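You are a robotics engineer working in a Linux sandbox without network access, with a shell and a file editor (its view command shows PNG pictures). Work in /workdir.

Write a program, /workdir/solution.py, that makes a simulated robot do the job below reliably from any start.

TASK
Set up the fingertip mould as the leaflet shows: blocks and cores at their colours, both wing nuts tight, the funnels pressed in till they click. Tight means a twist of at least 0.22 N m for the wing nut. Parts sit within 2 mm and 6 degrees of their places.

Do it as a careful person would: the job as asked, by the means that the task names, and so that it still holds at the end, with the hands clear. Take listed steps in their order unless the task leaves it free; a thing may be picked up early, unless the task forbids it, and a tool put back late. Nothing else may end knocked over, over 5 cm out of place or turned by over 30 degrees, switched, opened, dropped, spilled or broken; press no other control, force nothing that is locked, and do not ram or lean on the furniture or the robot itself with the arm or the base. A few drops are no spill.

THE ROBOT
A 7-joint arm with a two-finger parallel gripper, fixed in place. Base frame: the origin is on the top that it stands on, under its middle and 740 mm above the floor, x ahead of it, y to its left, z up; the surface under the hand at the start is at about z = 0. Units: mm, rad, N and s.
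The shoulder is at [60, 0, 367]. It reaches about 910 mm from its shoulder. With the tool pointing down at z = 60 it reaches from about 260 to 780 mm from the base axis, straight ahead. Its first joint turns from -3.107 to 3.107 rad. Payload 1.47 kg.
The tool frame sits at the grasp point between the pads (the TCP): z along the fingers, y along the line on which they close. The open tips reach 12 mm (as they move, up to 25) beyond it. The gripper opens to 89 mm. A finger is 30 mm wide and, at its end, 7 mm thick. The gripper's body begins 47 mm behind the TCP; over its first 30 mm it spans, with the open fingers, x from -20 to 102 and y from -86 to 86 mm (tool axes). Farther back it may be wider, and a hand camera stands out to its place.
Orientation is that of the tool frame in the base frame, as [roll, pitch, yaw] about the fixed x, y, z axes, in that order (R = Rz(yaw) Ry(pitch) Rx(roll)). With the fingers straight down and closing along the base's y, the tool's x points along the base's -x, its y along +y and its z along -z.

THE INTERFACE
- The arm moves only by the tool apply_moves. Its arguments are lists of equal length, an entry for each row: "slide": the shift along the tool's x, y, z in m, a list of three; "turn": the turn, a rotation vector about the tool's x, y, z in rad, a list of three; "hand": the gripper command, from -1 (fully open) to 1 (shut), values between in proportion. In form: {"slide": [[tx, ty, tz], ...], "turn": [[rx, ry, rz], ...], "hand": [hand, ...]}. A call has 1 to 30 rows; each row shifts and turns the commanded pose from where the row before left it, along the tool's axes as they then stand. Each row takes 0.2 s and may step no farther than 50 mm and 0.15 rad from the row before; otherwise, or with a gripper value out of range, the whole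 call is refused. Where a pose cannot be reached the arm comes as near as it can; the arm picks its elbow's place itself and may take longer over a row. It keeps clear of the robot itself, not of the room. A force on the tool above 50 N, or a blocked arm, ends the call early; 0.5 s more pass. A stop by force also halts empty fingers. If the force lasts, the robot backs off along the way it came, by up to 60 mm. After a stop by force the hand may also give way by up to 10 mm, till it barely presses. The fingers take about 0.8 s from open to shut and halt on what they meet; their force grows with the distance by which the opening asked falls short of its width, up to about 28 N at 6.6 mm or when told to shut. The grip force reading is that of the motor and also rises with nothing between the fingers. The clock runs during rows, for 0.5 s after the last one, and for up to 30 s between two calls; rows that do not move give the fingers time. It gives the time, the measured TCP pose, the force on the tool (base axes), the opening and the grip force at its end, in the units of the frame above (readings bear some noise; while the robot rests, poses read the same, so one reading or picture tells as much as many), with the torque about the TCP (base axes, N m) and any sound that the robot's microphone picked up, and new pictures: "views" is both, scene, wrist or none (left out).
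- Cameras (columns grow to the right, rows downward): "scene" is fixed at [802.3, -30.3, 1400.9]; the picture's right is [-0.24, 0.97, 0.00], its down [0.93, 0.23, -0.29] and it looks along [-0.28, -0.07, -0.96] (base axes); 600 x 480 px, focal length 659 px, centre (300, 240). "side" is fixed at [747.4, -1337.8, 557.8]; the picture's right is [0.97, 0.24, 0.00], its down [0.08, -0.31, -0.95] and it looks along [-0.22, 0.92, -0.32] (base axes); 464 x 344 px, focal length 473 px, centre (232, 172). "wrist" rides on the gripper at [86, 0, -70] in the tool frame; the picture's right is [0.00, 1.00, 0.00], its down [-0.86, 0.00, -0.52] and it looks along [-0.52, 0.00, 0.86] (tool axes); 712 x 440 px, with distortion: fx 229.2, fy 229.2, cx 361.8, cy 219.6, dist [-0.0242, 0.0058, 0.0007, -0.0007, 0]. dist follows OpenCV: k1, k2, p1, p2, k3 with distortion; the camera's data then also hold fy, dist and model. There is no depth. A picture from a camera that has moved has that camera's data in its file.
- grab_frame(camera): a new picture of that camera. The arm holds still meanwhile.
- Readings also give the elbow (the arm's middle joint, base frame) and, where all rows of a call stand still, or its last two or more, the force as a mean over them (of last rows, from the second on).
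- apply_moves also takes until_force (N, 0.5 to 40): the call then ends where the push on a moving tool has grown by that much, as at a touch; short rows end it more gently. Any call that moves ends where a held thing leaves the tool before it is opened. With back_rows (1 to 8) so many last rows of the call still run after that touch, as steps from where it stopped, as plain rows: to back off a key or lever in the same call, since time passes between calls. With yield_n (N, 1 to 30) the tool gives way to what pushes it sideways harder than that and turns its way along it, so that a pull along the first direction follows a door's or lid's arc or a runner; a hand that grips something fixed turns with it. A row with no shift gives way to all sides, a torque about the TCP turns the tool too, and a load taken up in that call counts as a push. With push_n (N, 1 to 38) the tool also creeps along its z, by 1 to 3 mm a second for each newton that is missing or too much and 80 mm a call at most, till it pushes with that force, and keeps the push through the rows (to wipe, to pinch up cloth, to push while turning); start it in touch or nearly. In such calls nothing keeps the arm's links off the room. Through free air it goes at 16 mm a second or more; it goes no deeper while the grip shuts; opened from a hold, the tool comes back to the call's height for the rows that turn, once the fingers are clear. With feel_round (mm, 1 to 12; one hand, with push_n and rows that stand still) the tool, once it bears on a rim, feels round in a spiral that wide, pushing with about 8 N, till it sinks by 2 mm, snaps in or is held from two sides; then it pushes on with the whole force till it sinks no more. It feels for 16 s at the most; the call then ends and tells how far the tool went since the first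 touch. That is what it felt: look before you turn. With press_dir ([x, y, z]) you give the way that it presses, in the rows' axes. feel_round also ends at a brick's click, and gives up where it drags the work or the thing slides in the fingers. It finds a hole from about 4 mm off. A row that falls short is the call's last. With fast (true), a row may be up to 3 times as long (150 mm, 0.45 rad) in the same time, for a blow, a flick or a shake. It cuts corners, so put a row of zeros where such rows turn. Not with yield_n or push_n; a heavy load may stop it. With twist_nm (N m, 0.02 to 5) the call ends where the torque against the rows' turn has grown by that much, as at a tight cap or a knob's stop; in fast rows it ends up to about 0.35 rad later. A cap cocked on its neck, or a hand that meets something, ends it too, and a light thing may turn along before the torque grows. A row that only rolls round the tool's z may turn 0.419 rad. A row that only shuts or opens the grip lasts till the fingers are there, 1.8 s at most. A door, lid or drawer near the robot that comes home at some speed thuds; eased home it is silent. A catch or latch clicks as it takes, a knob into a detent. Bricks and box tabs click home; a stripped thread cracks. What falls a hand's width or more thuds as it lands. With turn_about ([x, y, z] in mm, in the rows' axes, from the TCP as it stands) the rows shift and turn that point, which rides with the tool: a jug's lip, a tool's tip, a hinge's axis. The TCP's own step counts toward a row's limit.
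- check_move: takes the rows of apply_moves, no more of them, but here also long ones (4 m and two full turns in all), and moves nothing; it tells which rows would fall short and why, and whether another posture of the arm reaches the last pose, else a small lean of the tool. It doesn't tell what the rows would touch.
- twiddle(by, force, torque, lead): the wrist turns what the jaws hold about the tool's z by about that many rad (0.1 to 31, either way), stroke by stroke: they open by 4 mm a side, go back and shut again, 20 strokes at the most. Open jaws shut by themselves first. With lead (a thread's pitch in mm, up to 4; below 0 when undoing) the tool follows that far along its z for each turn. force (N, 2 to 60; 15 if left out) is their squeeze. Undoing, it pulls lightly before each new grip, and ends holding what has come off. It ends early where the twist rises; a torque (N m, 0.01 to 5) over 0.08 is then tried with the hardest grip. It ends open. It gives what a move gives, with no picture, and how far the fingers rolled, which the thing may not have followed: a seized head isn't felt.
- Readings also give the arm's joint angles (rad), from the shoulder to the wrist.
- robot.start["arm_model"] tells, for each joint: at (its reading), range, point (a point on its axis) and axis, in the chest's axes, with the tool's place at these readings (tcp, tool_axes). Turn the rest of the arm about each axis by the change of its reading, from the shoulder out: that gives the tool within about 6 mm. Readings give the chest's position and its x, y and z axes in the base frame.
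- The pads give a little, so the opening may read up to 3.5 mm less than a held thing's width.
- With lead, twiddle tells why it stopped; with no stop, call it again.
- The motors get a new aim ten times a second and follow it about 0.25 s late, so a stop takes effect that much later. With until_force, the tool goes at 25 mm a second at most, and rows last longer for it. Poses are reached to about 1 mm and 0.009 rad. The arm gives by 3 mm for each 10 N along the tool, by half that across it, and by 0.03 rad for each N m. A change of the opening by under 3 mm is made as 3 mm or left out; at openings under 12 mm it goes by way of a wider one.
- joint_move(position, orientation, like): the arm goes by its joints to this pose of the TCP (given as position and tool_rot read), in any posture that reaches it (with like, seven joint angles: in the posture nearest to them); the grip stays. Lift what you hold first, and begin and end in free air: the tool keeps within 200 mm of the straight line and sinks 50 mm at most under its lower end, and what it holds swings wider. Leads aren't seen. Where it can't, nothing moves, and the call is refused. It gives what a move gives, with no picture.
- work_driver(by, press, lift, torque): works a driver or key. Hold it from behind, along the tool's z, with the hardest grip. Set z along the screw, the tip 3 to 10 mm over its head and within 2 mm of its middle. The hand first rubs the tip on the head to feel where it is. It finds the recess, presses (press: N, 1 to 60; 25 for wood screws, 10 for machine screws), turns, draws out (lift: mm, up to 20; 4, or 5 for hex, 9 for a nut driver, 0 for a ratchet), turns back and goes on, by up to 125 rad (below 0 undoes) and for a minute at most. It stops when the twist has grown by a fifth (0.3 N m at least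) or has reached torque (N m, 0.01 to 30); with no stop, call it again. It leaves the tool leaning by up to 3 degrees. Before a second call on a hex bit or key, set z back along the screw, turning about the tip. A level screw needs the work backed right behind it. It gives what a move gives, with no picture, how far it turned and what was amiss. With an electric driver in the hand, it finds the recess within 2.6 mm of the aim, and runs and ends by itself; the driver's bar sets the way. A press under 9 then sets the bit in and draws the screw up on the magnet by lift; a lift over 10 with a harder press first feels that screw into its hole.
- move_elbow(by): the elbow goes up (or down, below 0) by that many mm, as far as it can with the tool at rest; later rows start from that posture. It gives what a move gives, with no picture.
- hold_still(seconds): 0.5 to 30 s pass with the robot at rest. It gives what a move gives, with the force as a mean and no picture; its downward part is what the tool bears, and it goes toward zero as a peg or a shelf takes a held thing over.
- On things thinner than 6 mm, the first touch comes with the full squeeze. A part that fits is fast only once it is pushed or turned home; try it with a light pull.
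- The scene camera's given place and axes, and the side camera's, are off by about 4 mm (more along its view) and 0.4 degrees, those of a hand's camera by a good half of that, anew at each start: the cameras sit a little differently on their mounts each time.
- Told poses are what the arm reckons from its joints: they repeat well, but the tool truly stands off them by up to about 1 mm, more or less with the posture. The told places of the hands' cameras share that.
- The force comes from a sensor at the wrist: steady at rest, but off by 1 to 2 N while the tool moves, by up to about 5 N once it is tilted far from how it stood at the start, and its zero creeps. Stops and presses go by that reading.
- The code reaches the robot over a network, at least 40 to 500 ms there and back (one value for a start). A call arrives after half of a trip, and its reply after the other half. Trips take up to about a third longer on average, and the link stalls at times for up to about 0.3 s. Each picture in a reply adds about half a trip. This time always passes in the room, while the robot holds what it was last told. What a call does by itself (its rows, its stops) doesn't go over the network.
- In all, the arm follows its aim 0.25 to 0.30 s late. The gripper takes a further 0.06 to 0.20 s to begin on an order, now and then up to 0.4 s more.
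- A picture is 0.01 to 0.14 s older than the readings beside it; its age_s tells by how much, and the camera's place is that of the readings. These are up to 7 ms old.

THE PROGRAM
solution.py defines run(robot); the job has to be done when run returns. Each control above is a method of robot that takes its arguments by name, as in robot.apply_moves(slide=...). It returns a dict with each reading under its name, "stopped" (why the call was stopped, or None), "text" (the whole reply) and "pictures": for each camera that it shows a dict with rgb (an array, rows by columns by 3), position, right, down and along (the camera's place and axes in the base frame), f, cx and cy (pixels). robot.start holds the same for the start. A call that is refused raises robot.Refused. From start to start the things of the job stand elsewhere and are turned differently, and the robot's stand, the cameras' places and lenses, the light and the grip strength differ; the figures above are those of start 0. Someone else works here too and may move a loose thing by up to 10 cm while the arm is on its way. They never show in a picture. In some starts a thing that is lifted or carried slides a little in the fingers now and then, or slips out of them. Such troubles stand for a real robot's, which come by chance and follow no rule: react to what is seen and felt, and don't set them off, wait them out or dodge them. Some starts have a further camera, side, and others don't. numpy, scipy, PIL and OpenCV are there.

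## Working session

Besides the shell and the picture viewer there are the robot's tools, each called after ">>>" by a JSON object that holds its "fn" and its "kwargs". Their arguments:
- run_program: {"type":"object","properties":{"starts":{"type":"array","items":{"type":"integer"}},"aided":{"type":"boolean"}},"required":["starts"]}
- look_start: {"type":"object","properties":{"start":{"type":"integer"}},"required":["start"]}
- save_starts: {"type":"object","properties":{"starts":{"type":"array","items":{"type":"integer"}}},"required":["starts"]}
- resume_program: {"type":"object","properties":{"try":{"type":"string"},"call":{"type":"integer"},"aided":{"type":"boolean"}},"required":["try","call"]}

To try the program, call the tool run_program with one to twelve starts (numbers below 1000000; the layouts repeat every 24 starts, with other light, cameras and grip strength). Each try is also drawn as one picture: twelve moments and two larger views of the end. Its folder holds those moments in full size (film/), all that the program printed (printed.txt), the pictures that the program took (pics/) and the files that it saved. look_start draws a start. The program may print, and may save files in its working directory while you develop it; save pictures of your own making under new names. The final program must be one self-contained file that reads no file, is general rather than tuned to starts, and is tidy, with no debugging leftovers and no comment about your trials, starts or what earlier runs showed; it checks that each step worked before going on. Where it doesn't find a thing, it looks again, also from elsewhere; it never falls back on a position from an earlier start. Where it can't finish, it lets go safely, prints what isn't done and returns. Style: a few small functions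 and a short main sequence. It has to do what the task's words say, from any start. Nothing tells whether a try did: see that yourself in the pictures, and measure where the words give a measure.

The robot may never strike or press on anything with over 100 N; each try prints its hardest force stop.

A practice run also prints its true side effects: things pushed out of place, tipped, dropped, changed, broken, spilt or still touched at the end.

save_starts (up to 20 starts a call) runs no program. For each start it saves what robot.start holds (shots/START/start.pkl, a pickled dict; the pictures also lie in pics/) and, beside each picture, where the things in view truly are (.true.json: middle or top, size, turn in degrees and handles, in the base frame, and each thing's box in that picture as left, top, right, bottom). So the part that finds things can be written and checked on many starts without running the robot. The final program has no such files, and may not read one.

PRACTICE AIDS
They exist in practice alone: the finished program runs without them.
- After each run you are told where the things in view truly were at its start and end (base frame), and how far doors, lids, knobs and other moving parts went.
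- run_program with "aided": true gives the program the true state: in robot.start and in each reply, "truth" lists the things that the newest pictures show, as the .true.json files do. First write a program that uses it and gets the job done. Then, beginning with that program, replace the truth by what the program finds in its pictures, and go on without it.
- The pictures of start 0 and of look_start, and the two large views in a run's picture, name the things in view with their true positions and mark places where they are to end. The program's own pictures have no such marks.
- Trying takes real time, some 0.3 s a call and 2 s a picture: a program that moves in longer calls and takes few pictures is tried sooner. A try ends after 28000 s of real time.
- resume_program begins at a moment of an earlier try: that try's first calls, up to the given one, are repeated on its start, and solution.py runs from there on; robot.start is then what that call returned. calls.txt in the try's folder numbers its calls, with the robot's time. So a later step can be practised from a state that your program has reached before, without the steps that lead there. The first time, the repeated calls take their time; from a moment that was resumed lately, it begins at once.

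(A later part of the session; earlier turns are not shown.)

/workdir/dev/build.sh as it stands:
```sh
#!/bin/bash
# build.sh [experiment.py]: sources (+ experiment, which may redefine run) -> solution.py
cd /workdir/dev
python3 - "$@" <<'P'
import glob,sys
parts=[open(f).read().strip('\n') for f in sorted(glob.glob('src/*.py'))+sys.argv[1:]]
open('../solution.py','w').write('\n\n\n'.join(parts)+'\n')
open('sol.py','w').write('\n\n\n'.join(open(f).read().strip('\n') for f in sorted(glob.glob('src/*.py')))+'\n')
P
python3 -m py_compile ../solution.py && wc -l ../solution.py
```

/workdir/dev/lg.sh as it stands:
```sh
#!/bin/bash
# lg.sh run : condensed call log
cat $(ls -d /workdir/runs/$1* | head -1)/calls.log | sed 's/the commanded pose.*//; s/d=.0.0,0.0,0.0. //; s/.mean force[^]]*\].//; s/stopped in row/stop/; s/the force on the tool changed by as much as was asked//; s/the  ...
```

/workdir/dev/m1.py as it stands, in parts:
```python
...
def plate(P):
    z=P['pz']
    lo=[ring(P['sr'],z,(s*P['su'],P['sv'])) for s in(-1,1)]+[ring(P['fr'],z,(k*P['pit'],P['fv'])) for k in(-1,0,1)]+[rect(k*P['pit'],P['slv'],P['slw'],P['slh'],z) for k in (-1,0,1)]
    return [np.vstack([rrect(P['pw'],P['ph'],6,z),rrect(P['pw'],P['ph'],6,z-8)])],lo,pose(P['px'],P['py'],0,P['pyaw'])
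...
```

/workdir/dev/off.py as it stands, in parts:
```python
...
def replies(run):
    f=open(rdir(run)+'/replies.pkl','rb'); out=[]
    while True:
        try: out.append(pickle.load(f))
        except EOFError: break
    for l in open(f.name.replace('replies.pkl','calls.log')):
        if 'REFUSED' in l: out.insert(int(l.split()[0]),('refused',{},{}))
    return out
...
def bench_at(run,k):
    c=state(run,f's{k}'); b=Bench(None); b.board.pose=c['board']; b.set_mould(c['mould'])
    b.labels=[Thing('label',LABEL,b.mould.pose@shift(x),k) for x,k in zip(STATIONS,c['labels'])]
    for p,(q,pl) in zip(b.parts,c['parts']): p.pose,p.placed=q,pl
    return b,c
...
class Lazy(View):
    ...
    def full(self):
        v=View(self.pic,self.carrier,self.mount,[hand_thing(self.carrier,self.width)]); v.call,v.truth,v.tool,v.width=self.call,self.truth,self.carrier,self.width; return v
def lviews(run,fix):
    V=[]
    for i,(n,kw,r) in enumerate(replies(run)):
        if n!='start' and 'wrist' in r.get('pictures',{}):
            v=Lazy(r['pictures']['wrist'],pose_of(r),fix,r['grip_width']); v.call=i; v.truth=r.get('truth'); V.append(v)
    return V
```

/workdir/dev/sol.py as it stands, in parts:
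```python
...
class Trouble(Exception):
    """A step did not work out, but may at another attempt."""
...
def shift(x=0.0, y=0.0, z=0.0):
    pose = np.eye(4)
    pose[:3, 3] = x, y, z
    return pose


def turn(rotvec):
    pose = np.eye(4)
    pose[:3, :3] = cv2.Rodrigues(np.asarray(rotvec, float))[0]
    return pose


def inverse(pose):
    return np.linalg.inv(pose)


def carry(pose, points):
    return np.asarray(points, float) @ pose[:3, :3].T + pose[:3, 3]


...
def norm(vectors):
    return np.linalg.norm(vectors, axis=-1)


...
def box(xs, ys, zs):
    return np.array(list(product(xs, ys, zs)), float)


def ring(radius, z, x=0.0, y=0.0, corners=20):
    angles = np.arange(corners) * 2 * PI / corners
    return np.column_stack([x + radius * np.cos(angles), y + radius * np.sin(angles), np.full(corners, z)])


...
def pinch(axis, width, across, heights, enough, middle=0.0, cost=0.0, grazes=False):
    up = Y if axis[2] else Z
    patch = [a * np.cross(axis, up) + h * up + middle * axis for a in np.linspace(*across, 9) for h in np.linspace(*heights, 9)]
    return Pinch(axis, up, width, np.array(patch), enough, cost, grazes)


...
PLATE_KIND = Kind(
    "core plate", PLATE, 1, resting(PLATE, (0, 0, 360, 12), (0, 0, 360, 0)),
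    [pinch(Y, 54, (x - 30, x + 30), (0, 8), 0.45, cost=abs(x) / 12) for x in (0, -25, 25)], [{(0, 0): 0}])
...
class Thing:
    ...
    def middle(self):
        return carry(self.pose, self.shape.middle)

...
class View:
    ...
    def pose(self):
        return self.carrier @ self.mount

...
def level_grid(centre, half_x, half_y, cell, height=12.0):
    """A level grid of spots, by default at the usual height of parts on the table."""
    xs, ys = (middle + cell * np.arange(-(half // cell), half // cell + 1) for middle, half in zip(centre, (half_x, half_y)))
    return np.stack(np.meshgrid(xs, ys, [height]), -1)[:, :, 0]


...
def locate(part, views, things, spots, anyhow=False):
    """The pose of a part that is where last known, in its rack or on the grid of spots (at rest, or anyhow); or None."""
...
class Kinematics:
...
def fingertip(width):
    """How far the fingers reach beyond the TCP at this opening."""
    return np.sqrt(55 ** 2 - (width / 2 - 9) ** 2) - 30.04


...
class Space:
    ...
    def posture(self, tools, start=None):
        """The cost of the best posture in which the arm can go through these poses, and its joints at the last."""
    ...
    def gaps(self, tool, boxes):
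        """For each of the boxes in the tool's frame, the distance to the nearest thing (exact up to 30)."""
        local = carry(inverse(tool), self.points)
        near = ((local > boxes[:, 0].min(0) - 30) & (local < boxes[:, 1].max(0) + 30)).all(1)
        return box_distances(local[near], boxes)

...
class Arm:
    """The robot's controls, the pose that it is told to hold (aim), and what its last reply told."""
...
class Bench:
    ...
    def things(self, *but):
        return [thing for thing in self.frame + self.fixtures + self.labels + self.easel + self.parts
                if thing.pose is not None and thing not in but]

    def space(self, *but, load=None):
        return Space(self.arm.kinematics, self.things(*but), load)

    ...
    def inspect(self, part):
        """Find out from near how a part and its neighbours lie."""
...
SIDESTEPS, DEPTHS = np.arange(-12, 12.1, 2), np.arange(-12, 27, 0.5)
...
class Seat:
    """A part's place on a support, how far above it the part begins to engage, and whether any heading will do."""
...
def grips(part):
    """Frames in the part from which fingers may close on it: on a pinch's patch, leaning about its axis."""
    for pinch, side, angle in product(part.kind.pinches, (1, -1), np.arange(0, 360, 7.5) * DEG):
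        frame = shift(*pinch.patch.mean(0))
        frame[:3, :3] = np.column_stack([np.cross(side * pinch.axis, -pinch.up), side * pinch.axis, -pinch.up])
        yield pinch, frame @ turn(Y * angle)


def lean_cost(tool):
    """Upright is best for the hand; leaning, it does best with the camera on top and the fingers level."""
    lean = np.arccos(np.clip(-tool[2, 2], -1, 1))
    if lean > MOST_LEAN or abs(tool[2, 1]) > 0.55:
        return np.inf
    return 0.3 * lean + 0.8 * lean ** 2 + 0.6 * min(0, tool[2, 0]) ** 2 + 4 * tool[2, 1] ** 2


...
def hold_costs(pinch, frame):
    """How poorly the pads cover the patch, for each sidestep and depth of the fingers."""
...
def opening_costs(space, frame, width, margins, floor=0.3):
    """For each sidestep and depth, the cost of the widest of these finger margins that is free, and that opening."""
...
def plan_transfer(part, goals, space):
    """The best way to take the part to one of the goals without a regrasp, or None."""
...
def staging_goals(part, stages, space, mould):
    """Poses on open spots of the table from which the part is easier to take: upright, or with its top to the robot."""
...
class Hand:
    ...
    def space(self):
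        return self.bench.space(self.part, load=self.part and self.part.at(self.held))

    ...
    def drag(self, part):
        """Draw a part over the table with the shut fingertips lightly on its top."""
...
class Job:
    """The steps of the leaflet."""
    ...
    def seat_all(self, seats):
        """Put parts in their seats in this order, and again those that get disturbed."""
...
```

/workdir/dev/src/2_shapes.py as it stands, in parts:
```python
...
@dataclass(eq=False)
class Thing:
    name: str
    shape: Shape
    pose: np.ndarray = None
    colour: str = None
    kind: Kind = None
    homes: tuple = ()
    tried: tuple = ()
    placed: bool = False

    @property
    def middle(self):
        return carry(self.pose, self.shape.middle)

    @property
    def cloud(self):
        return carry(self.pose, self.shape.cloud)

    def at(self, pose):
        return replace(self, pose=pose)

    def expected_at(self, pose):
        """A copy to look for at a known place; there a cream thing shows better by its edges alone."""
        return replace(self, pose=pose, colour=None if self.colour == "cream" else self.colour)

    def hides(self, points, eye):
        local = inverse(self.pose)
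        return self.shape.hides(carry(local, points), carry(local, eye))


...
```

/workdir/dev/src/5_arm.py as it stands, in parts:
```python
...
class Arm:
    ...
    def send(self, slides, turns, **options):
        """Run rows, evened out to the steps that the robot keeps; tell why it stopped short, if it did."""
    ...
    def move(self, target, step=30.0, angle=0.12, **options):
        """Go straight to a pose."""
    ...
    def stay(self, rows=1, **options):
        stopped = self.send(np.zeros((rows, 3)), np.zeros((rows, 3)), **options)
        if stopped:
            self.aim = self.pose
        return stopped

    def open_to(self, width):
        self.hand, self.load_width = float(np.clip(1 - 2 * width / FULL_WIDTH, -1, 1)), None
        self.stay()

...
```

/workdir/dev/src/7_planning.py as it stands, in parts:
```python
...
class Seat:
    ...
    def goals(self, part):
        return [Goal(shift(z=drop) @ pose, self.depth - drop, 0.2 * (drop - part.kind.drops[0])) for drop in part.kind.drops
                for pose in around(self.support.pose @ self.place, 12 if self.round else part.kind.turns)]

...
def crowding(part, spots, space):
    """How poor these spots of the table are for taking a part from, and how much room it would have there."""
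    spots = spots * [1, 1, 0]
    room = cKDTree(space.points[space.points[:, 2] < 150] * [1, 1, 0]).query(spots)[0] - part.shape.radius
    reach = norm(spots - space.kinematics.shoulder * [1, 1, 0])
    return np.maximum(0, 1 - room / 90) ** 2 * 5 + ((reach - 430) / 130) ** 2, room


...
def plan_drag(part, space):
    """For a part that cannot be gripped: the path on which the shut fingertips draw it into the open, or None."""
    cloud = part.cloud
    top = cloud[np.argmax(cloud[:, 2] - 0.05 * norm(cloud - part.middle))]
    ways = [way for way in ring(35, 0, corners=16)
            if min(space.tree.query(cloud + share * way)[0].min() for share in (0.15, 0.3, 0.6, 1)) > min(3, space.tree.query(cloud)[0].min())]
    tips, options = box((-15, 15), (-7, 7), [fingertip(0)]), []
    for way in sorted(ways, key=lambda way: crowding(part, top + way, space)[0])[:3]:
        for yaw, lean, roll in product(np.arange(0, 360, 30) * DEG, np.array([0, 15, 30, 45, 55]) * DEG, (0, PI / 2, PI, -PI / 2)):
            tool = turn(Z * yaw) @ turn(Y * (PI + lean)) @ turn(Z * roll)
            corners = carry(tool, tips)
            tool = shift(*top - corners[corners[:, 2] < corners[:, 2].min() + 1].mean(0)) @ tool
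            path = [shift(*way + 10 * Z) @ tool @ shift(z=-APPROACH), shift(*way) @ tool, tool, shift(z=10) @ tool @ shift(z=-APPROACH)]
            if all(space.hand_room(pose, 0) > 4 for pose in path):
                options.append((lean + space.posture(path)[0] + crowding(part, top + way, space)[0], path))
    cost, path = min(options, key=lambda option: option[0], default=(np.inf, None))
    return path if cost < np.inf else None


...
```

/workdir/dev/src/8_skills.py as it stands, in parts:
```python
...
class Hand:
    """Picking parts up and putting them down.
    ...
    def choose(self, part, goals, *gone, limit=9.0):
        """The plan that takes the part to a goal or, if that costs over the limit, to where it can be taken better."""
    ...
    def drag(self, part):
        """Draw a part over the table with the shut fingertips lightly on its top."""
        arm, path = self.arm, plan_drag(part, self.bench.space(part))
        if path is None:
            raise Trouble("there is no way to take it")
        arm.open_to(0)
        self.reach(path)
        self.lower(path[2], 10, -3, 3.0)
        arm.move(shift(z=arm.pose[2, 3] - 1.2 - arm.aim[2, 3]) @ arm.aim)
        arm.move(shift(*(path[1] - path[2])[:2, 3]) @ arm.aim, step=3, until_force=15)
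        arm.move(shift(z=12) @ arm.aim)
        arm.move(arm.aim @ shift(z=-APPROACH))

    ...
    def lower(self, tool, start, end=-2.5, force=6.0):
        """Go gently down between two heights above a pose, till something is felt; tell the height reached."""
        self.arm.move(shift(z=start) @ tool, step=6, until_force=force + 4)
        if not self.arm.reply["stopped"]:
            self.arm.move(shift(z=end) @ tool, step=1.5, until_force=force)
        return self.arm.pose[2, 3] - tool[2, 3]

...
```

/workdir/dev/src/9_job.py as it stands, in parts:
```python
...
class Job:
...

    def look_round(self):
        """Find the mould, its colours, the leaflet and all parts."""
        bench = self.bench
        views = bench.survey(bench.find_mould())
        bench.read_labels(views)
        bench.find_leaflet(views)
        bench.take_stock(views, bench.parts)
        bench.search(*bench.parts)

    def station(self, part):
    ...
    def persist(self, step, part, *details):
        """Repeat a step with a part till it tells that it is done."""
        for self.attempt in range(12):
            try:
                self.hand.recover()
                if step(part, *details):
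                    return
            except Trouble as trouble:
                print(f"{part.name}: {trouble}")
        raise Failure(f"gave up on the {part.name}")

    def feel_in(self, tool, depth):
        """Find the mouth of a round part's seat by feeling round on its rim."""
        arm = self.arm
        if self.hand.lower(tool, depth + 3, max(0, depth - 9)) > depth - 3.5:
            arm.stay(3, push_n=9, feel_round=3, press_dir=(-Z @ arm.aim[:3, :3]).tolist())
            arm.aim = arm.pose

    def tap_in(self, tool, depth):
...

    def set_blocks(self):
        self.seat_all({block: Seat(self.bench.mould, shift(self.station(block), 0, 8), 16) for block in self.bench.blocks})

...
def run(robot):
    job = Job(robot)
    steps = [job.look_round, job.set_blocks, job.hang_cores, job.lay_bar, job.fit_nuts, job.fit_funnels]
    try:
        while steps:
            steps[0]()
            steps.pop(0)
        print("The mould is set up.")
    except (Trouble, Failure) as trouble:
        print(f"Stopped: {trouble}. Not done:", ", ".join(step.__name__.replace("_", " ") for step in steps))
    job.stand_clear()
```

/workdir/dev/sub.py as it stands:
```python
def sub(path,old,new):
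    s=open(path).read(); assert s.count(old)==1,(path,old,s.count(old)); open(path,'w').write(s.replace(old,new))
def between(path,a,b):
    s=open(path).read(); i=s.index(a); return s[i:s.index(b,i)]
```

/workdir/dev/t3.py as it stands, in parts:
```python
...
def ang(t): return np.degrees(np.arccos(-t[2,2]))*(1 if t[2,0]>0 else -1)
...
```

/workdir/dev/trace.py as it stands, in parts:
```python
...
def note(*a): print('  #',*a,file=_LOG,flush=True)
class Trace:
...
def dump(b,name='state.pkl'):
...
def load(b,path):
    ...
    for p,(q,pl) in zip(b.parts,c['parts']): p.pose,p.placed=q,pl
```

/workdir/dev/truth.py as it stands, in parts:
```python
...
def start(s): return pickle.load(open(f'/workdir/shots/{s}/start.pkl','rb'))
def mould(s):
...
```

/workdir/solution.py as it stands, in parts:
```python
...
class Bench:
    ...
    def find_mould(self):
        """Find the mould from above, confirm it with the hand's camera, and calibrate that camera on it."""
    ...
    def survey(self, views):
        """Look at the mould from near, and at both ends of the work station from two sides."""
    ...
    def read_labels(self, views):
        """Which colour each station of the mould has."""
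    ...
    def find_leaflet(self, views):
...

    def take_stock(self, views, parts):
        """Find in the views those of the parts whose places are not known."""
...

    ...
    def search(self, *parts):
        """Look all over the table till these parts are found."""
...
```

View /workdir/view/a.png

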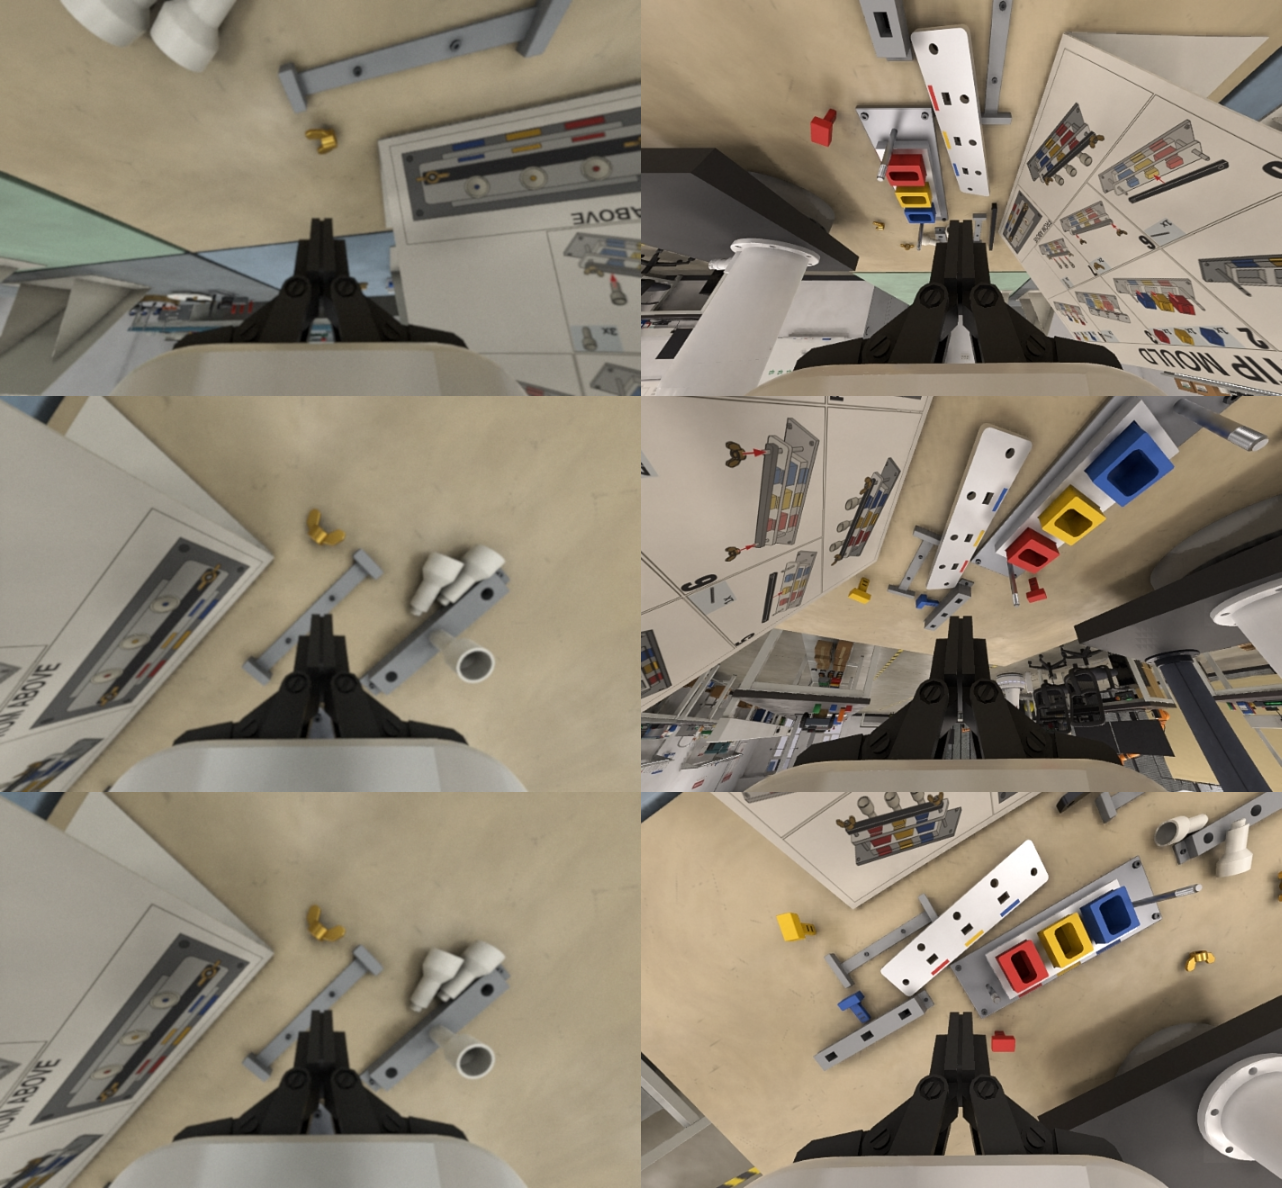

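```bash
cd /workdir/dev; ./build.sh >/dev/null; cat > t9.py <<'E'
from t3 import *
run='048_start44'; b,c=bench_at(run,4); a=Arm.__new__(Arm); a.kinematics=Kinematics(replies(run)[0][2]); b.arm=a
V=[v.full() for v in lviews(run,c['fix'])[-3:]]; p=b.plate; p.pose=None
p.pose=locate(p,V,b.things(p),level_grid((392,177),200,200,4),anyhow=True); print(inverse(b.mould.pose)@p.pose)
pickle.dump(p.pose,open('plate44.pkl','wb'))
sp=b.space(p); seat=Seat(b.mould,shift(z=44),44); st=staging_goals(p,{(0,0):0},sp,b.mould)
for x in (0,25,-25,50,-50,75):
  for name,pc in (('full',pinch(Y,54,(x-30,x+30),(0,8),0.45)),('graze',pinch(Y,54,(x-5,x+5),(5,8),0.5,grazes=True))):
    PLATE_KIND.pinches=[pc]; pl=plan_transfer(p,st,sp); print(x,name,pl and (round(pl.cost,1),pl.opening,pl.grasp[:3,3],ang(p.pose@pl.grasp)))
E
python3 t9.py
```

```text
[[  0.986  -0.16    0.051 -96.915]
 [  0.168   0.938  -0.304  82.896]
 [  0.001   0.308   0.951   8.465]
 [  0.      0.      0.      1.   ]]
0 full None
0 graze None
25 full None
25 graze None
-25 full None
-25 graze None
50 full None
50 graze None
-50 full None
-50 graze None
75 full None
75 graze None
```

```bash
cd /workdir/dev; cat > t9.py <<'E'
from t3 import *
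run='048_start44'; b,c=bench_at(run,4); a=Arm.__new__(Arm); a.kinematics=Kinematics(replies(run)[0][2]); b.arm=a
p=b.plate; p.pose=pickle.load(open('plate44.pkl','rb'))
sp=b.space(p); seat=Seat(b.mould,shift(z=44),44); st=staging_goals(p,{(0,0):0},sp,b.mould); print(len(st),min(g.cost for g in st))
for x in (0,25,-25,50,75):
  for name,pc in (('full',pinch(Y,54,(x-30,x+30),(0,8),0.45)),('graze',pinch(Y,54,(x-5,x+5),(5,8),0.5,grazes=True))):
    PLATE_KIND.pinches=[pc]; best=[]
    for pi,fr in grips(p):
        if lean_cost(p.pose@fr)<2:
            co,op=opening_costs(sp,p.pose@fr,54,((8,0),(5,.4),(2.5,1.5)),-2 if pi.grazes else .3); h=hold_costs(pi,fr)
            best.append((round((co+h).min(),1),DEPTHS[np.isfinite(co).any(0)].max(initial=-99),round(ang(p.pose@fr))))
    print(x,name,sorted(best)[:2],max(best,key=lambda t:t[1]))
E
python3 t9.py
```

```text
48 0.44515944048906175
0 full [(np.float64(inf), np.float64(-99.0), -55), (np.float64(inf), np.float64(-99.0), -55)] (np.float64(inf), np.float64(-99.0), -18)
0 graze [(np.float64(inf), np.float64(-99.0), -55), (np.float64(inf), np.float64(-99.0), -55)] (np.float64(inf), np.float64(-99.0), -18)
25 full [(np.float64(inf), np.float64(-99.0), -55), (np.float64(inf), np.float64(-99.0), -55)] (np.float64(inf), np.float64(-99.0), -18)
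25 graze [(np.float64(inf), np.float64(-99.0), -55), (np.float64(inf), np.float64(-99.0), -55)] (np.float64(inf), np.float64(-99.0), -18)
-25 full [(np.float64(inf), np.float64(-99.0), -55), (np.float64(inf), np.float64(-99.0), -55)] (np.float64(inf), np.float64(-99.0), -18)
-25 graze [(np.float64(inf), np.float64(-99.0), -55), (np.float64(inf), np.float64(-99.0), -55)] (np.float64(inf), np.float64(-99.0), -18)
50 full [(np.float64(inf), np.float64(-99.0), -55), (np.float64(inf), np.float64(-99.0), -55)] (np.float64(inf), np.float64(-99.0), -18)
50 graze [(np.float64(inf), np.float64(-99.0), -55), (np.float64(inf), np.float64(-99.0), -55)] (np.float64(inf), np.float64(-99.0), -18)
75 full [(np.float64(inf), np.float64(-99.0), -55), (np.float64(inf), np.float64(-99.0), -55)] (np.float64(inf), np.float64(-9.5), -18)
75 graze [(np.float64(inf), np.float64(-99.0), -55), (np.float64(inf), np.float64(-99.0), -55)] (np.float64(inf), np.float64(-7.0), -18)
```

```bash
cd /workdir/dev; python3 - <<'E'
from sub import *
sub('src/7_planning.py','''    cloud = part.cloud
    top = cloud[np.argmax(cloud[:, 2] - 0.05 * norm(cloud - part.middle))]
    ways = [way for way in ring(35, 0, corners=16)
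            if min(space.tree.query(cloud + share * way)[0].min() for share in (0.15, 0.3, 0.6, 1)) > min(3, space.tree.query(cloud)[0].min())]
    tips, options = box((-15, 15), (-7, 7), [fingertip(0)]), []
    for way in sorted(ways, key=lambda way: crowding(part, top + way, space)[0])[:3]:
''','''    def gap(way):
        return space.gaps(shift(*way) @ part.pose, part.shape.boxes).min()

    def plight(way):
        reach = norm((part.middle + way - space.kinematics.shoulder)[:2])
        return 5 * np.mean(np.maximum(0, 1 - space.tree.query(cloud + way)[0] / 70) ** 2) + ((reach - 430) / 110) ** 2

    cloud = part.cloud
    top = cloud[np.argmax(cloud[:, 2] - 0.05 * norm(cloud - part.middle))]
    ways = [way for way in ring(35, 0, corners=36) if min(gap(share * way) for share in (0.2, 0.5, 1)) > min(3, gap(0 * way)) - 1]
    tips, options = box((-15, 15), (-7, 7), [fingertip(0)]), []
    for way in sorted(ways, key=plight)[:6:2]:
''')
sub('src/7_planning.py','''lean + space.posture(path)[0] + crowding(part, top + way, space)[0], path''','''lean + space.posture(path)[0] + plight(way), path''')
sub('src/8_skills.py','''        arm.move(shift(z=arm.pose[2, 3] - 1.2 - arm.aim[2, 3]) @ arm.aim)
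        arm.move(shift(*(path[1] - path[2])[:2, 3]) @ arm.aim, step=3, until_force=15)
        arm.move(shift(z=12) @ arm.aim)
''','''        arm.push(6, 4)
        arm.push(6, 18, (path[1] - path[2])[:3, 3])
        arm.move(shift(z=12) @ arm.aim)
''')
sub('src/5_arm.py','''    def open_to(self''','''    def push(self, force, rows, way=np.zeros(3), **options):
        """Keep pushing downwards with that force, and meanwhile go that way."""
        axes = self.aim[:3, :3]
        self.send([way @ axes / rows] * rows, np.zeros((rows, 3)), push_n=force, press_dir=(-Z @ axes).tolist(), **options)
        self.aim = self.pose

    def open_to(self''')
sub('src/9_job.py','''        arm = self.arm
        if self.hand.lower(tool, depth + 3, max(0, depth - 9)) > depth - 3.5:
            arm.stay(3, push_n=9, feel_round=3, press_dir=(-Z @ arm.aim[:3, :3]).tolist())
            arm.aim = arm.pose
''','''        if self.hand.lower(tool, depth + 3, max(0, depth - 9)) > depth - 3.5:
            self.arm.push(9, 3, feel_round=3)
''')
sub('src/9_job.py','for self.attempt in range(12):','for self.attempt in range(20):')
E
./build.sh; cat > t9.py <<'E'
from t3 import *
run='048_start44'; b,c=bench_at(run,4); a=Arm.__new__(Arm); a.kinematics=Kinematics(replies(run)[0][2]); b.arm=a
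p=b.plate; p.pose=pickle.load(open('plate44.pkl','rb')); h=Hand(a,b)
for k in range(6):
    path=plan_drag(p,b.space(p))
    if path is None: print('none'); break
    p.pose=shift(*(path[1]-path[2])[:2,3])@p.pose; pl=h.choose(p,Seat(b.mould,shift(z=44),44).goals(p)); print(carry(inverse(b.mould.pose),p.middle),ang(path[2]),pl and pl.cost)
    if pl: break
run='048_start40'; b,c=bench_at(run,10); a=Arm.__new__(Arm); a.kinematics=Kinematics(replies(run)[0][2]); b.arm=a
p=b.nuts[1]; p.pose=shift(817-p.middle[0],-252-p.middle[1])@p.pose; h=Hand(a,b)
for k in range(10):
    path=plan_drag(p,b.space(p))
    if path is None: print('none'); break
    p.pose=shift(*(path[1]-path[2])[:2,3])@p.pose; pl=h.choose(p,[]); print(p.middle,ang(path[2]),pl and pl.cost)
    if pl: break
E
time python3 t9.py; grep -n -A3 "DROP core plate" /tmp/l44; grep -c REFUSED ../runs/048_start44/calls.log;  grep  REFUSED ../runs/048_start44/calls.log | cut -c1-50
```

```text
1785 ../solution.py
[-62.242  87.754  12.27 ] -0.0 None
[-96.711  81.681  12.27 ] -0.0 None
[-62.242  87.754  12.27 ] -0.0 None
[-96.711  81.681  12.27 ] -0.0 None
[-62.242  87.754  12.27 ] -0.0 None
[-96.711  81.681  12.27 ] -0.0 None
[ 794.502 -225.188    8.352] 29.99999999999998 None
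[ 761.613 -213.218    8.352] 29.99999999999998 5.087528703373222
397:  # DROP core plate [408.1 189.4 110.8]
398-248 n=1 h=-0.52 -> [408.2,189.6,110.9] [-0.4,0,-0.3] [-0.02,-0.06,0.01] 67.2 [, 'heard: thud']
399-249 n=1 h=1.0 -> [408.1,189.6,110.7] [-0.2,0.1,-0.3] [-0.05,-0.02,0] 0.0 []
400-  # TROUBLE dropped for the test
1
171 joint_move  REFUSED it found no way there; not
real	1m56.722s
user	1m56.338s
sys	0m0.206s
```

```bash
cd /workdir/dev; python3 - <<'E'
from sub import *
sub('src/7_planning.py','''        return 5 * np.mean(np.maximum(0, 1 - space.tree.query(cloud + way)[0] / 70) ** 2) + ((reach - 430) / 110) ** 2
''','''        return (5 * np.mean(np.maximum(0, 1 - space.tree.query(cloud + way)[0] / 70) ** 2) + ((reach - 430) / 110) ** 2
                + 3 * sum(norm(part.middle + way - place) < 25 for place in part.trail))
''')
sub('src/2_shapes.py','''    tried: tuple = ()
''','''    tried: tuple = ()
    trail: tuple = ()
''')
sub('src/2_shapes.py','''class Thing:
''','''class Thing:
    """A body on the table; a part also has homes in its rack, the grasps tried on it and the trail of its drags."""
''')
sub('src/8_skills.py','''            raise Trouble("there is no way to take it")
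''','''            raise Trouble("there is no way to take it")
        part.trail += (part.middle,)
''')
E
cat > e11.py <<'E'
_init=Trouble.__init__
def _tr(self,msg): note('TROUBLE',msg); _init(self,msg)
Trouble.__init__=_tr
def run(robot):
    robot.start["pictures"]=robot.grab_frame(camera="wrist")["pictures"]
    job=Job(Trace(robot)); arm,b,hand=job.arm,job.bench,job.hand
    load(b,'/workdir/runs/048_start44/s4.pkl'); b.plate.pose=shift(392,177,10)@turn(Z*-1.4)
    arm.open_to(0); arm.move(shift(z=60)@arm.aim)
    job.seat_all({b.plate: Seat(b.mould, shift(z=44), 44)}); print('ok',job.attempt)
E
./build.sh trace.py e11.py; sed -n 245,250p ../runs/048_start44/calls.txt | cut -c1-120
```

```text
1850 ../solution.py
245 536.9 s apply_moves
246 538.3 s joint_move
247 539.3 s apply_moves
248 540.9 s apply_moves
249 542.5 s apply_moves
250 544.1 s apply_moves
```

>>> {"fn": "resume_program", "kwargs": {"try": "048_start44", "call": 248, "aided": true}}

```text
start 44: the program ran to its end; ended at 608 s after 37 calls; force stops 0; side effects: none; picture: runs/049_start44/film.png
truly, at the start (base frame, mm): cavity block middle [162.0, 274.0, 18.0], turned -96.0 degrees; finger core middle [231.0, 209.0, 21.0], turned 60.0 degrees; cavity block middle [247.0, 461.0, 18.0], turned -84.0 degrees; finger core middle [490.0, 357.0, 21.0], turned -19.0 degrees; cavity block middle [159.0, 136.0, 18.0], turned 13.0 degrees; finger core middle [367.0, 365.0, 7.0], turned -93.0 degrees; core plate middle [425.0, 280.0, 16.0], turned -90.0 degrees; keeper bar middle [425.0, -120.0, 17.0], turned -90.0 degrees; wing nut middle [224.0, -218.0, 9.0], turned 168.0 degrees; pouring funnel middle [370.0, -116.0, 11.0], turned -10.0 degrees; pouring funnel middle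 [304.0, -156.0, 19.0], turned 174.0 degrees; pouring funnel middle [361.0, -326.0, 11.0], turned -116.0 degrees; leaflet middle [575.0, 81.0, 133.0], turned -91.0 degrees
truly, at the end (base frame, mm): cavity block middle [310.0, 140.0, 26.0], turned -90.0 degrees; finger core middle [231.0, 209.0, 21.0], turned 60.0 degrees; cavity block middle [310.0, 80.0, 26.0], turned 90.0 degrees; finger core middle [490.0, 357.0, 21.0], turned -19.0 degrees; cavity block middle [310.0, 20.0, 26.0], turned 90.0 degrees; finger core middle [367.0, 365.0, 7.0], turned -93.0 degrees; core plate middle [310.0, 80.0, 48.0], turned -90.0 degrees; keeper bar middle [460.0, -114.0, 9.0], turned -86.0 degrees; wing nut middle [224.0, -218.0, 9.0], turned 168.0 degrees; pouring funnel middle [356.0, -118.0, 11.0], turned 145.0 degrees; pouring funnel middle [304.0, -156.0, 19.0], turned 174.0 degrees; pouring funnel middle [361.0, -326.0, 11.0], turned -116.0 degrees; leaflet middle [575.0, 81.0, 133.0], turned -91.0 degrees
ok 1
```

```bash
cd /workdir/dev; ./lg.sh 049_start44 | grep -v "fit " | sed -n 8,34p | cut -c1-170
```

```text
8 n=1 h=1.0 -> [391.6,89.2,196.7] [-1.2,0.2,-0.5] [-0.02,-0.16,-0.07] 0.0 []
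  # locate core plate (([407.97, 179.89,  14.4 ]), 5)
  # locate keeper bar (([ 460.88, -115.35,    8.9 ]), 90)
  # plan core plate 1 cost 1.9 w54 open70.0 rel64.0 lean 3,8 tcp[ 2.67  0.   14.37] 1.7s
9 n=1 h=-0.57 -> [391.6,89.2,196.7] [-1.1,0.2,-0.7] [0.01,-0.15,-0.06] 69.6 []
10 joint  -> [408.1,179.1,84.9] [-0.6,0,0] [0.01,-0.08,0.01] 70.0 
11 n=1 h=-0.57 -> [408.2,179.2,85] [-0.5,-0.2,-0.2] [0.03,-0.07,0] 69.6 []
12 joint  -> [446.9,112.5,201.4] [-0.8,0.3,-0.2] [-0.04,-0.09,-0.03] 69.6 
13 n=1 h=-0.57 -> [446.9,112.7,201] [-0.8,0.2,-0.4] [0,-0.09,-0.04] 69.6 []
14 joint  -> [446.9,247.5,200.7] [-0.1,0.1,0.4] [0,-0.02,-0.01] 69.6 
15 n=1 h=-0.57 -> [446.9,246.8,201] [-0.2,-0.1,0.3] [0.03,-0.03,-0.01] 69.6 []
16 joint  -> [407.9,92.1,197.4] [-0.9,0.2,-0.2] [-0.01,-0.11,-0.06] 70.0 
17 n=1 h=-0.57 -> [407.8,92.4,197.2] [-0.9,0.3,-0.4] [-0.02,-0.12,-0.05] 69.6 []
  # locate core plate (([417.84, 151.3 ,  12.22]), 4)
  # plan core plate 1 cost 1.9 w54 open70.0 rel64.0 lean -4,-8 tcp[-5.65  0.   16.3 ] 1.1s
18 n=1 h=-0.57 -> [407.8,92.4,197.2] [-0.9,0.1,-0.4] [0.02,-0.11,-0.06] 69.6 []
19 joint  -> [417.4,159.8,84.2] [-1,-0.1,-0.5] [-0.01,-0.12,0] 69.6 
20 n=1 h=-0.57 -> [417.7,160.1,84.5] [-0.7,0.2,0.1] [-0.02,-0.1,0] 69.6 []
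21 n=1 d=[0,0.2,19.7] h=-0.57 -> [418.5,159.1,65] [-0.7,-0.1,-0.1] [0.01,-0.08,0] 69.6 
22 until_force=6 n=5 d=[0,0,40] h=-0.57 -> [417.8,155.5,24.9] [-0.9,0.1,0.1] [-0.02,-0.13,0] 69.6 
23 n=1 h=1.0 -> [418.1,155.8,25.1] [-0.6,0.5,0.5] [0.12,-0.11,0.04] 53.5 []
24 n=1 h=1.0 -> [418.2,155.8,25] [-0.4,0.3,-0.1] [0.13,-0.17,0] 53.5 []
25 until_force=20 n=5 d=[-2.6,-0.1,-44.9] h=1.0 -> [418,156,69.5] [-0.7,0.4,-2.9] [-0.05,-0.1,-0.01] 53.5 
26 joint  -> [310.1,84.5,130.3] [-1,0.1,-2.8] [0,-0.13,0.01] 53.5 
27 joint  -> [310.1,84.9,120.2] [-0.6,0.4,-2.9] [-0.06,-0.07,0.01] 53.5 
28 n=1 h=1.0 -> [309.9,84.9,120.2] [-0.4,0.3,-2.9] [-0.04,-0.05,0] 53.5 []
29 until_force=10 n=2 d=[1,0,7.9] h=1.0 -> [310.6,85,112.4] [-0.3,-0.1,-2.7] [0.02,-0.04,0] 53.5 
```

```bash
cd /workdir/dev; python3 - <<'E'
from sub import *
sub('e11.py',"    job.seat_all({b.plate: Seat(b.mould, shift(z=44), 44)}); print('ok',job.attempt)\n","""    for p in (b.plate,b.nuts[0],b.funnels[0],b.cores[2],b.bar):
        b.inspect(p)
        for k in range(2):
            m=p.middle; n=Trace.last.n
            try: hand.drag(p)
            except Trouble as t: print(t); break
            b.inspect(p); print(p.name,m,p.middle-m)
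""")
E
./build.sh trace.py e11.py
```

```text
1856 ../solution.py
```

>>> {"fn": "resume_program", "kwargs": {"try": "048_start44", "call": 248, "aided": true}}

```text
start 44: the program ran to its end; ended at 1166 s after 191 calls; force stops 0; side effects: none; picture: runs/050_start44/film.png
truly, at the start (base frame, mm): cavity block middle [162.0, 274.0, 18.0], turned -96.0 degrees; finger core middle [231.0, 209.0, 21.0], turned 60.0 degrees; cavity block middle [247.0, 461.0, 18.0], turned -84.0 degrees; finger core middle [490.0, 357.0, 21.0], turned -19.0 degrees; cavity block middle [159.0, 136.0, 18.0], turned 13.0 degrees; finger core middle [367.0, 365.0, 7.0], turned -93.0 degrees; core plate middle [425.0, 280.0, 16.0], turned -90.0 degrees; keeper bar middle [425.0, -120.0, 17.0], turned -90.0 degrees; wing nut middle [224.0, -218.0, 9.0], turned 168.0 degrees; pouring funnel middle [370.0, -116.0, 11.0], turned -10.0 degrees; pouring funnel middle [304.0, -156.0, 19.0], turned 174.0 degrees; pouring funnel middle [361.0, -326.0, 11.0], turned -116.0 degrees; leaflet middle [575.0, 81.0, 133.0], turned -91.0 degrees
truly, at the end (base frame, mm): cavity block middle [310.0, 140.0, 26.0], turned -90.0 degrees; finger core middle [231.0, 209.0, 21.0], turned 60.0 degrees; cavity block middle [310.0, 80.0, 26.0], turned 90.0 degrees; finger core middle [490.0, 357.0, 21.0], turned -19.0 degrees; cavity block middle [310.0, 20.0, 26.0], turned 90.0 degrees; finger core middle [389.0, 412.0, 21.0], turned -92.0 degrees; core plate middle [416.0, 100.0, 11.0], turned -87.0 degrees; keeper bar middle [463.0, -184.0, 9.0], turned -88.0 degrees; wing nut middle [219.0, -143.0, 8.0], turned -98.0 degrees; wing nut middle [224.0, -218.0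, 9.0], turned 168.0 degrees; pouring funnel middle [368.0, -150.0, 11.0], turned -136.0 degrees; pouring funnel middle [304.0, -156.0, 19.0], turned 174.0 degrees; pouring funnel middle [361.0, -326.0, 11.0], turned -116.0 degrees; leaflet middle [575.0, 81.0, 133.0], turned -91.0 degrees
core plate [407.84 180.01  14.44] [ 11.25 -48.69  -2.75]
core plate [419.09 131.32  11.69] [ -2.66 -31.77  -1.37]
wing nut [188.06 -85.67   8.3 ] [ 25.53 -24.42  -0.  ]
wing nut [ 213.59 -110.09    8.3 ] [  5.66 -33.38   0.  ]
funnel [ 355.8  -117.6    11.38] [  5.61 -13.4   -0.  ]
funnel [ 361.41 -130.99   11.38] [  6.16 -18.8    0.  ]
blue core [367.74 364.75   7.  ] [11.78 32.8   0.  ]
blue core [379.52 397.54   7.  ] [10.03 14.47 13.7 ]
keeper bar [ 461.73 -116.8     9.41] [  0.44 -34.36  -0.51]
keeper bar [ 462.17 -151.16    8.9 ] [  0.94 -33.16   0.  ]
```

```bash
cd /workdir/dev; ./lg.sh 050_start44 | grep "push_n\|force=3" | cut -c1-200
```

```text
12 until_force=3.0 n=9 d=[0,0,13] h=1.0 -> [398.8,301.2,49.9] [-0.5,0.1,-0.1] [-0.03,-0.06,-0.01] 0.0 
13 push_n=6 press_dir=[0,0,1] n=4 h=1.0 -> [398.5,301.3,40] [-0.8,0.2,-0.3] [-0.04,-0.12,0.01] 0.0 []
14 push_n=6 press_dir=[0,0,1] n=18 d=[-6.1,-34.5,0.1] h=1.0 -> [401.9,273.5,24.5] [-7.3,7.9,5.9] [0.13,0.04,0.04] 0.0 
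33 until_force=3.0 n=9 d=[0,0,13] h=1.0 -> [411.4,252.9,47.5] [-1,-0.5,0.8] [0.03,-0.12,-0.01] 0.0 ["stop 9: ; 
34 push_n=6 press_dir=[-0,-0,1] n=4 h=1.0 -> [411.5,253.5,44.8] [-0.9,-0.3,3.7] [0.01,-0.07,-0.01] 0.0 []
35 push_n=6 press_dir=[-0,0,1] n=18 d=[-32.9,11.8,-0.1] h=1.0 -> [406.3,219.5,45.7] [-0.5,0.4,5.5] [0.03,-0.09,0] 0.0 
57 until_force=3.0 n=9 d=[0,6.5,11.3] h=1.0 -> [193.5,-89,40] [-0.9,0.6,-0.2] [-0.07,-0.08,0.01] 0.0 ["stop 9: ; 
58 push_n=6 press_dir=[-0,0.5,0.87] n=4 h=1.0 -> [193.6,-88.9,38.1] [-1.5,1.1,5.5] [-0.03,-0.07,-0.01] 0.0 []
59 push_n=6 press_dir=[-0,0.5,0.87] n=18 d=[-6.1,29.8,-17.2] h=1.0 -> [219.4,-110.5,38.5] [-1.6,1.5,5] [0.04,0,-0.02] 0.0 
74 until_force=3.0 n=9 d=[0,-6.5,11.3] h=1.0 -> [216.4,-115.5,39.2] [-0.9,0.2,0.9] [-0.03,-0.09,-0.04] 0.0 ["stop 9: ; 
75 push_n=6 press_dir=[-0,-0.5,0.87] n=4 h=1.0 -> [217,-115.4,38.7] [-0.6,0.5,6.5] [0.03,-0.07,-0.04] 0.0 []
76 push_n=6 press_dir=[0,-0.5,0.87] n=18 d=[12.1,-28.5,-16.4] h=1.0 -> [222.4,-149.5,38.4] [-0.7,1.9,6.4] [0.14,-0.06,-0.05] 0.0 
94 until_force=3.0 n=9 d=[0,0,13] h=1.0 -> [361.3,-92.1,52.6] [-1,0.2,0.9] [0.06,-0.17,0] 0.0 ["stop 9: ; 
95 push_n=6 press_dir=[-0,-0,1] n=4 h=1.0 -> [361.4,-90.7,51.8] [-0.3,2.5,5.5] [0.11,-0.13,-0.01] 0.0 []
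96 push_n=6 press_dir=[0,-0,1] n=18 d=[-32.9,12,0.1] h=1.0 -> [388.9,-113.7,49.1] [1.4,1.1,3.7] [0.14,-0.13,0] 0.0 
108 until_force=3.0 n=9 d=[0,0,13] h=1.0 -> [374.6,-108.7,53] [-0.5,0.6,0.5] [-0.06,-0.12,0] 0.0 ["stop 9: ; 
109 push_n=6 press_dir=[0,0,1] n=4 h=1.0 -> [376,-107.9,51] [0.3,1.8,4.7] [0.05,-0.17,0] 0.0 []
110 push_n=6 press_dir=[-0,-0,1] n=18 d=[-30.4,17.4,-0.1] h=1.0 -> [393.8,-138.5,48.7] [1.5,1.5,2] [0.06,-0.2,-0.01] 0.0 
129 until_force=3.0 n=9 d=[0,0,13] h=1.0 -> [385.8,365.6,42.5] [-1.2,-0.3,-0.2] [0.04,-0.17,0] 0.0 ["stop 9: ; 
130 push_n=6 press_dir=[0,0,1] n=4 h=1.0 -> [386.4,366.5,42.4] [-1.5,-0.9,6.8] [-0.03,-0.16,-0.01] 0.0 []
131 push_n=6 press_dir=[0,0.01,1] n=18 d=[-22.4,-26.9,0.3] h=1.0 -> [399.3,398.6,42.1] [-1.8,-1.8,6.9] [-0.01,-0.14,0] 0.0 
143 until_force=3.0 n=9 d=[0,0,13] h=1.0 -> [397.4,397.8,42.9] [-0.9,0.1,-0.8] [0,-0.13,0] 0.0 ["stop 9: ; 
144 push_n=6 press_dir=[0,0,1] n=4 h=1.0 -> [398.8,399.1,42.1] [-0.8,-1,6.8] [-0.1,-0.11,0.01] 0.0 []
145 push_n=6 press_dir=[-0,-0,1] n=18 d=[26.9,22.4,0.1] h=1.0 -> [419.7,424.6,24] [-4.1,-4.1,8.3] [-0.11,-0.07,-0.02] 0.0 
166 until_force=3.0 n=9 d=[0,0,13] h=1.0 -> [457.4,-116.9,42.3] [-0.8,-0.1,-0.9] [0.03,-0.12,0] 0.0 ["stop 9: ; 
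167 push_n=6 press_dir=[0,0,1] n=4 h=1.0 -> [457.6,-116.8,42.2] [-0.4,-0.4,3.1] [0.05,-0.14,0.03] 0.0 []
168 push_n=6 press_dir=[-0,0,1] n=18 d=[35,0.1,0.1] h=1.0 -> [457.9,-151.7,42.2] [-1.2,0.3,5.7] [0.03,-0.15,-0.01] 0.0 
180 until_force=3.0 n=9 d=[0,0,13] h=1.0 -> [462.1,-150.8,42.4] [-0.6,0.7,-0.4] [-0.1,-0.08,0] 0.0 ["stop 9: ; 
181 push_n=6 press_dir=[0,0,1] n=4 h=1.0 -> [462.6,-151,42.3] [-0.3,0.5,3.4] [-0.03,-0.1,-0.01] 0.0 []
182 push_n=6 press_dir=[-0,-0,1] n=18 d=[30.2,17.7,0.1] h=1.0 -> [463.1,-184.1,42.3] [-1.8,3,8.1] [0.05,-0.11,-0.03] 0.0 
```

```bash
cd /workdir/dev; python3 - <<'E'
from sub import *
sub('src/7_planning.py','cloud[:, 2] - 0.05 * norm','cloud[:, 2] - 0.15 * norm')
sub('src/9_job.py','''    def look_round(self):
        """Find the mould, its colours, the leaflet and all parts."""
        bench = self.bench
        views = bench.survey(bench.find_mould())
        bench.read_labels(views)
        bench.find_leaflet(views)
        bench.take_stock(views, bench.parts)
        bench.search(*bench.parts)
''','''    def find_all(self, mould):
        """Find the mould, its colours, the leaflet and all parts."""
        bench = self.bench
        views = bench.survey(bench.find_mould())
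        bench.read_labels(views)
        bench.find_leaflet(views)
        bench.take_stock(views, bench.parts)
        bench.search(*bench.parts)
        return mould.pose is not None
''')
sub('src/9_job.py','''    def set_blocks(self):
''','''    def look_round(self):
        self.persist(self.find_all, self.bench.mould)

    def set_blocks(self):
''')
sub('src/9_job.py','''    except (Trouble, Failure) as trouble:
        print(f"Stopped: {trouble}. Not''','''    except Exception as failure:
        print(f"Stopped: {failure}. Not''')
E
cat build.sh; ./build.sh; python3 -m pyflakes ../solution.py 2>&1 | head; awk 'length>140' ../solution.py | wc -l; grep -n "open(\|pickle\|truth\|note(" ../solution.py; cp ../solution.py v1.py
```

```text
#!/bin/bash
# build.sh [experiment.py]: sources (+ experiment, which may redefine run) -> solution.py
cd /workdir/dev
python3 - "$@" <<'P'
import glob,sys
parts=[open(f).read().strip('\n') for f in sorted(glob.glob('src/*.py'))+sys.argv[1:]]
open('../solution.py','w').write('\n\n\n'.join(parts)+'\n')
open('sol.py','w').write('\n\n\n'.join(open(f).read().strip('\n') for f in sorted(glob.glob('src/*.py')))+'\n')
P
python3 -m py_compile ../solution.py && wc -l ../solution.py
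1793 ../solution.py
python3.13: No module named pyflakes
0
```

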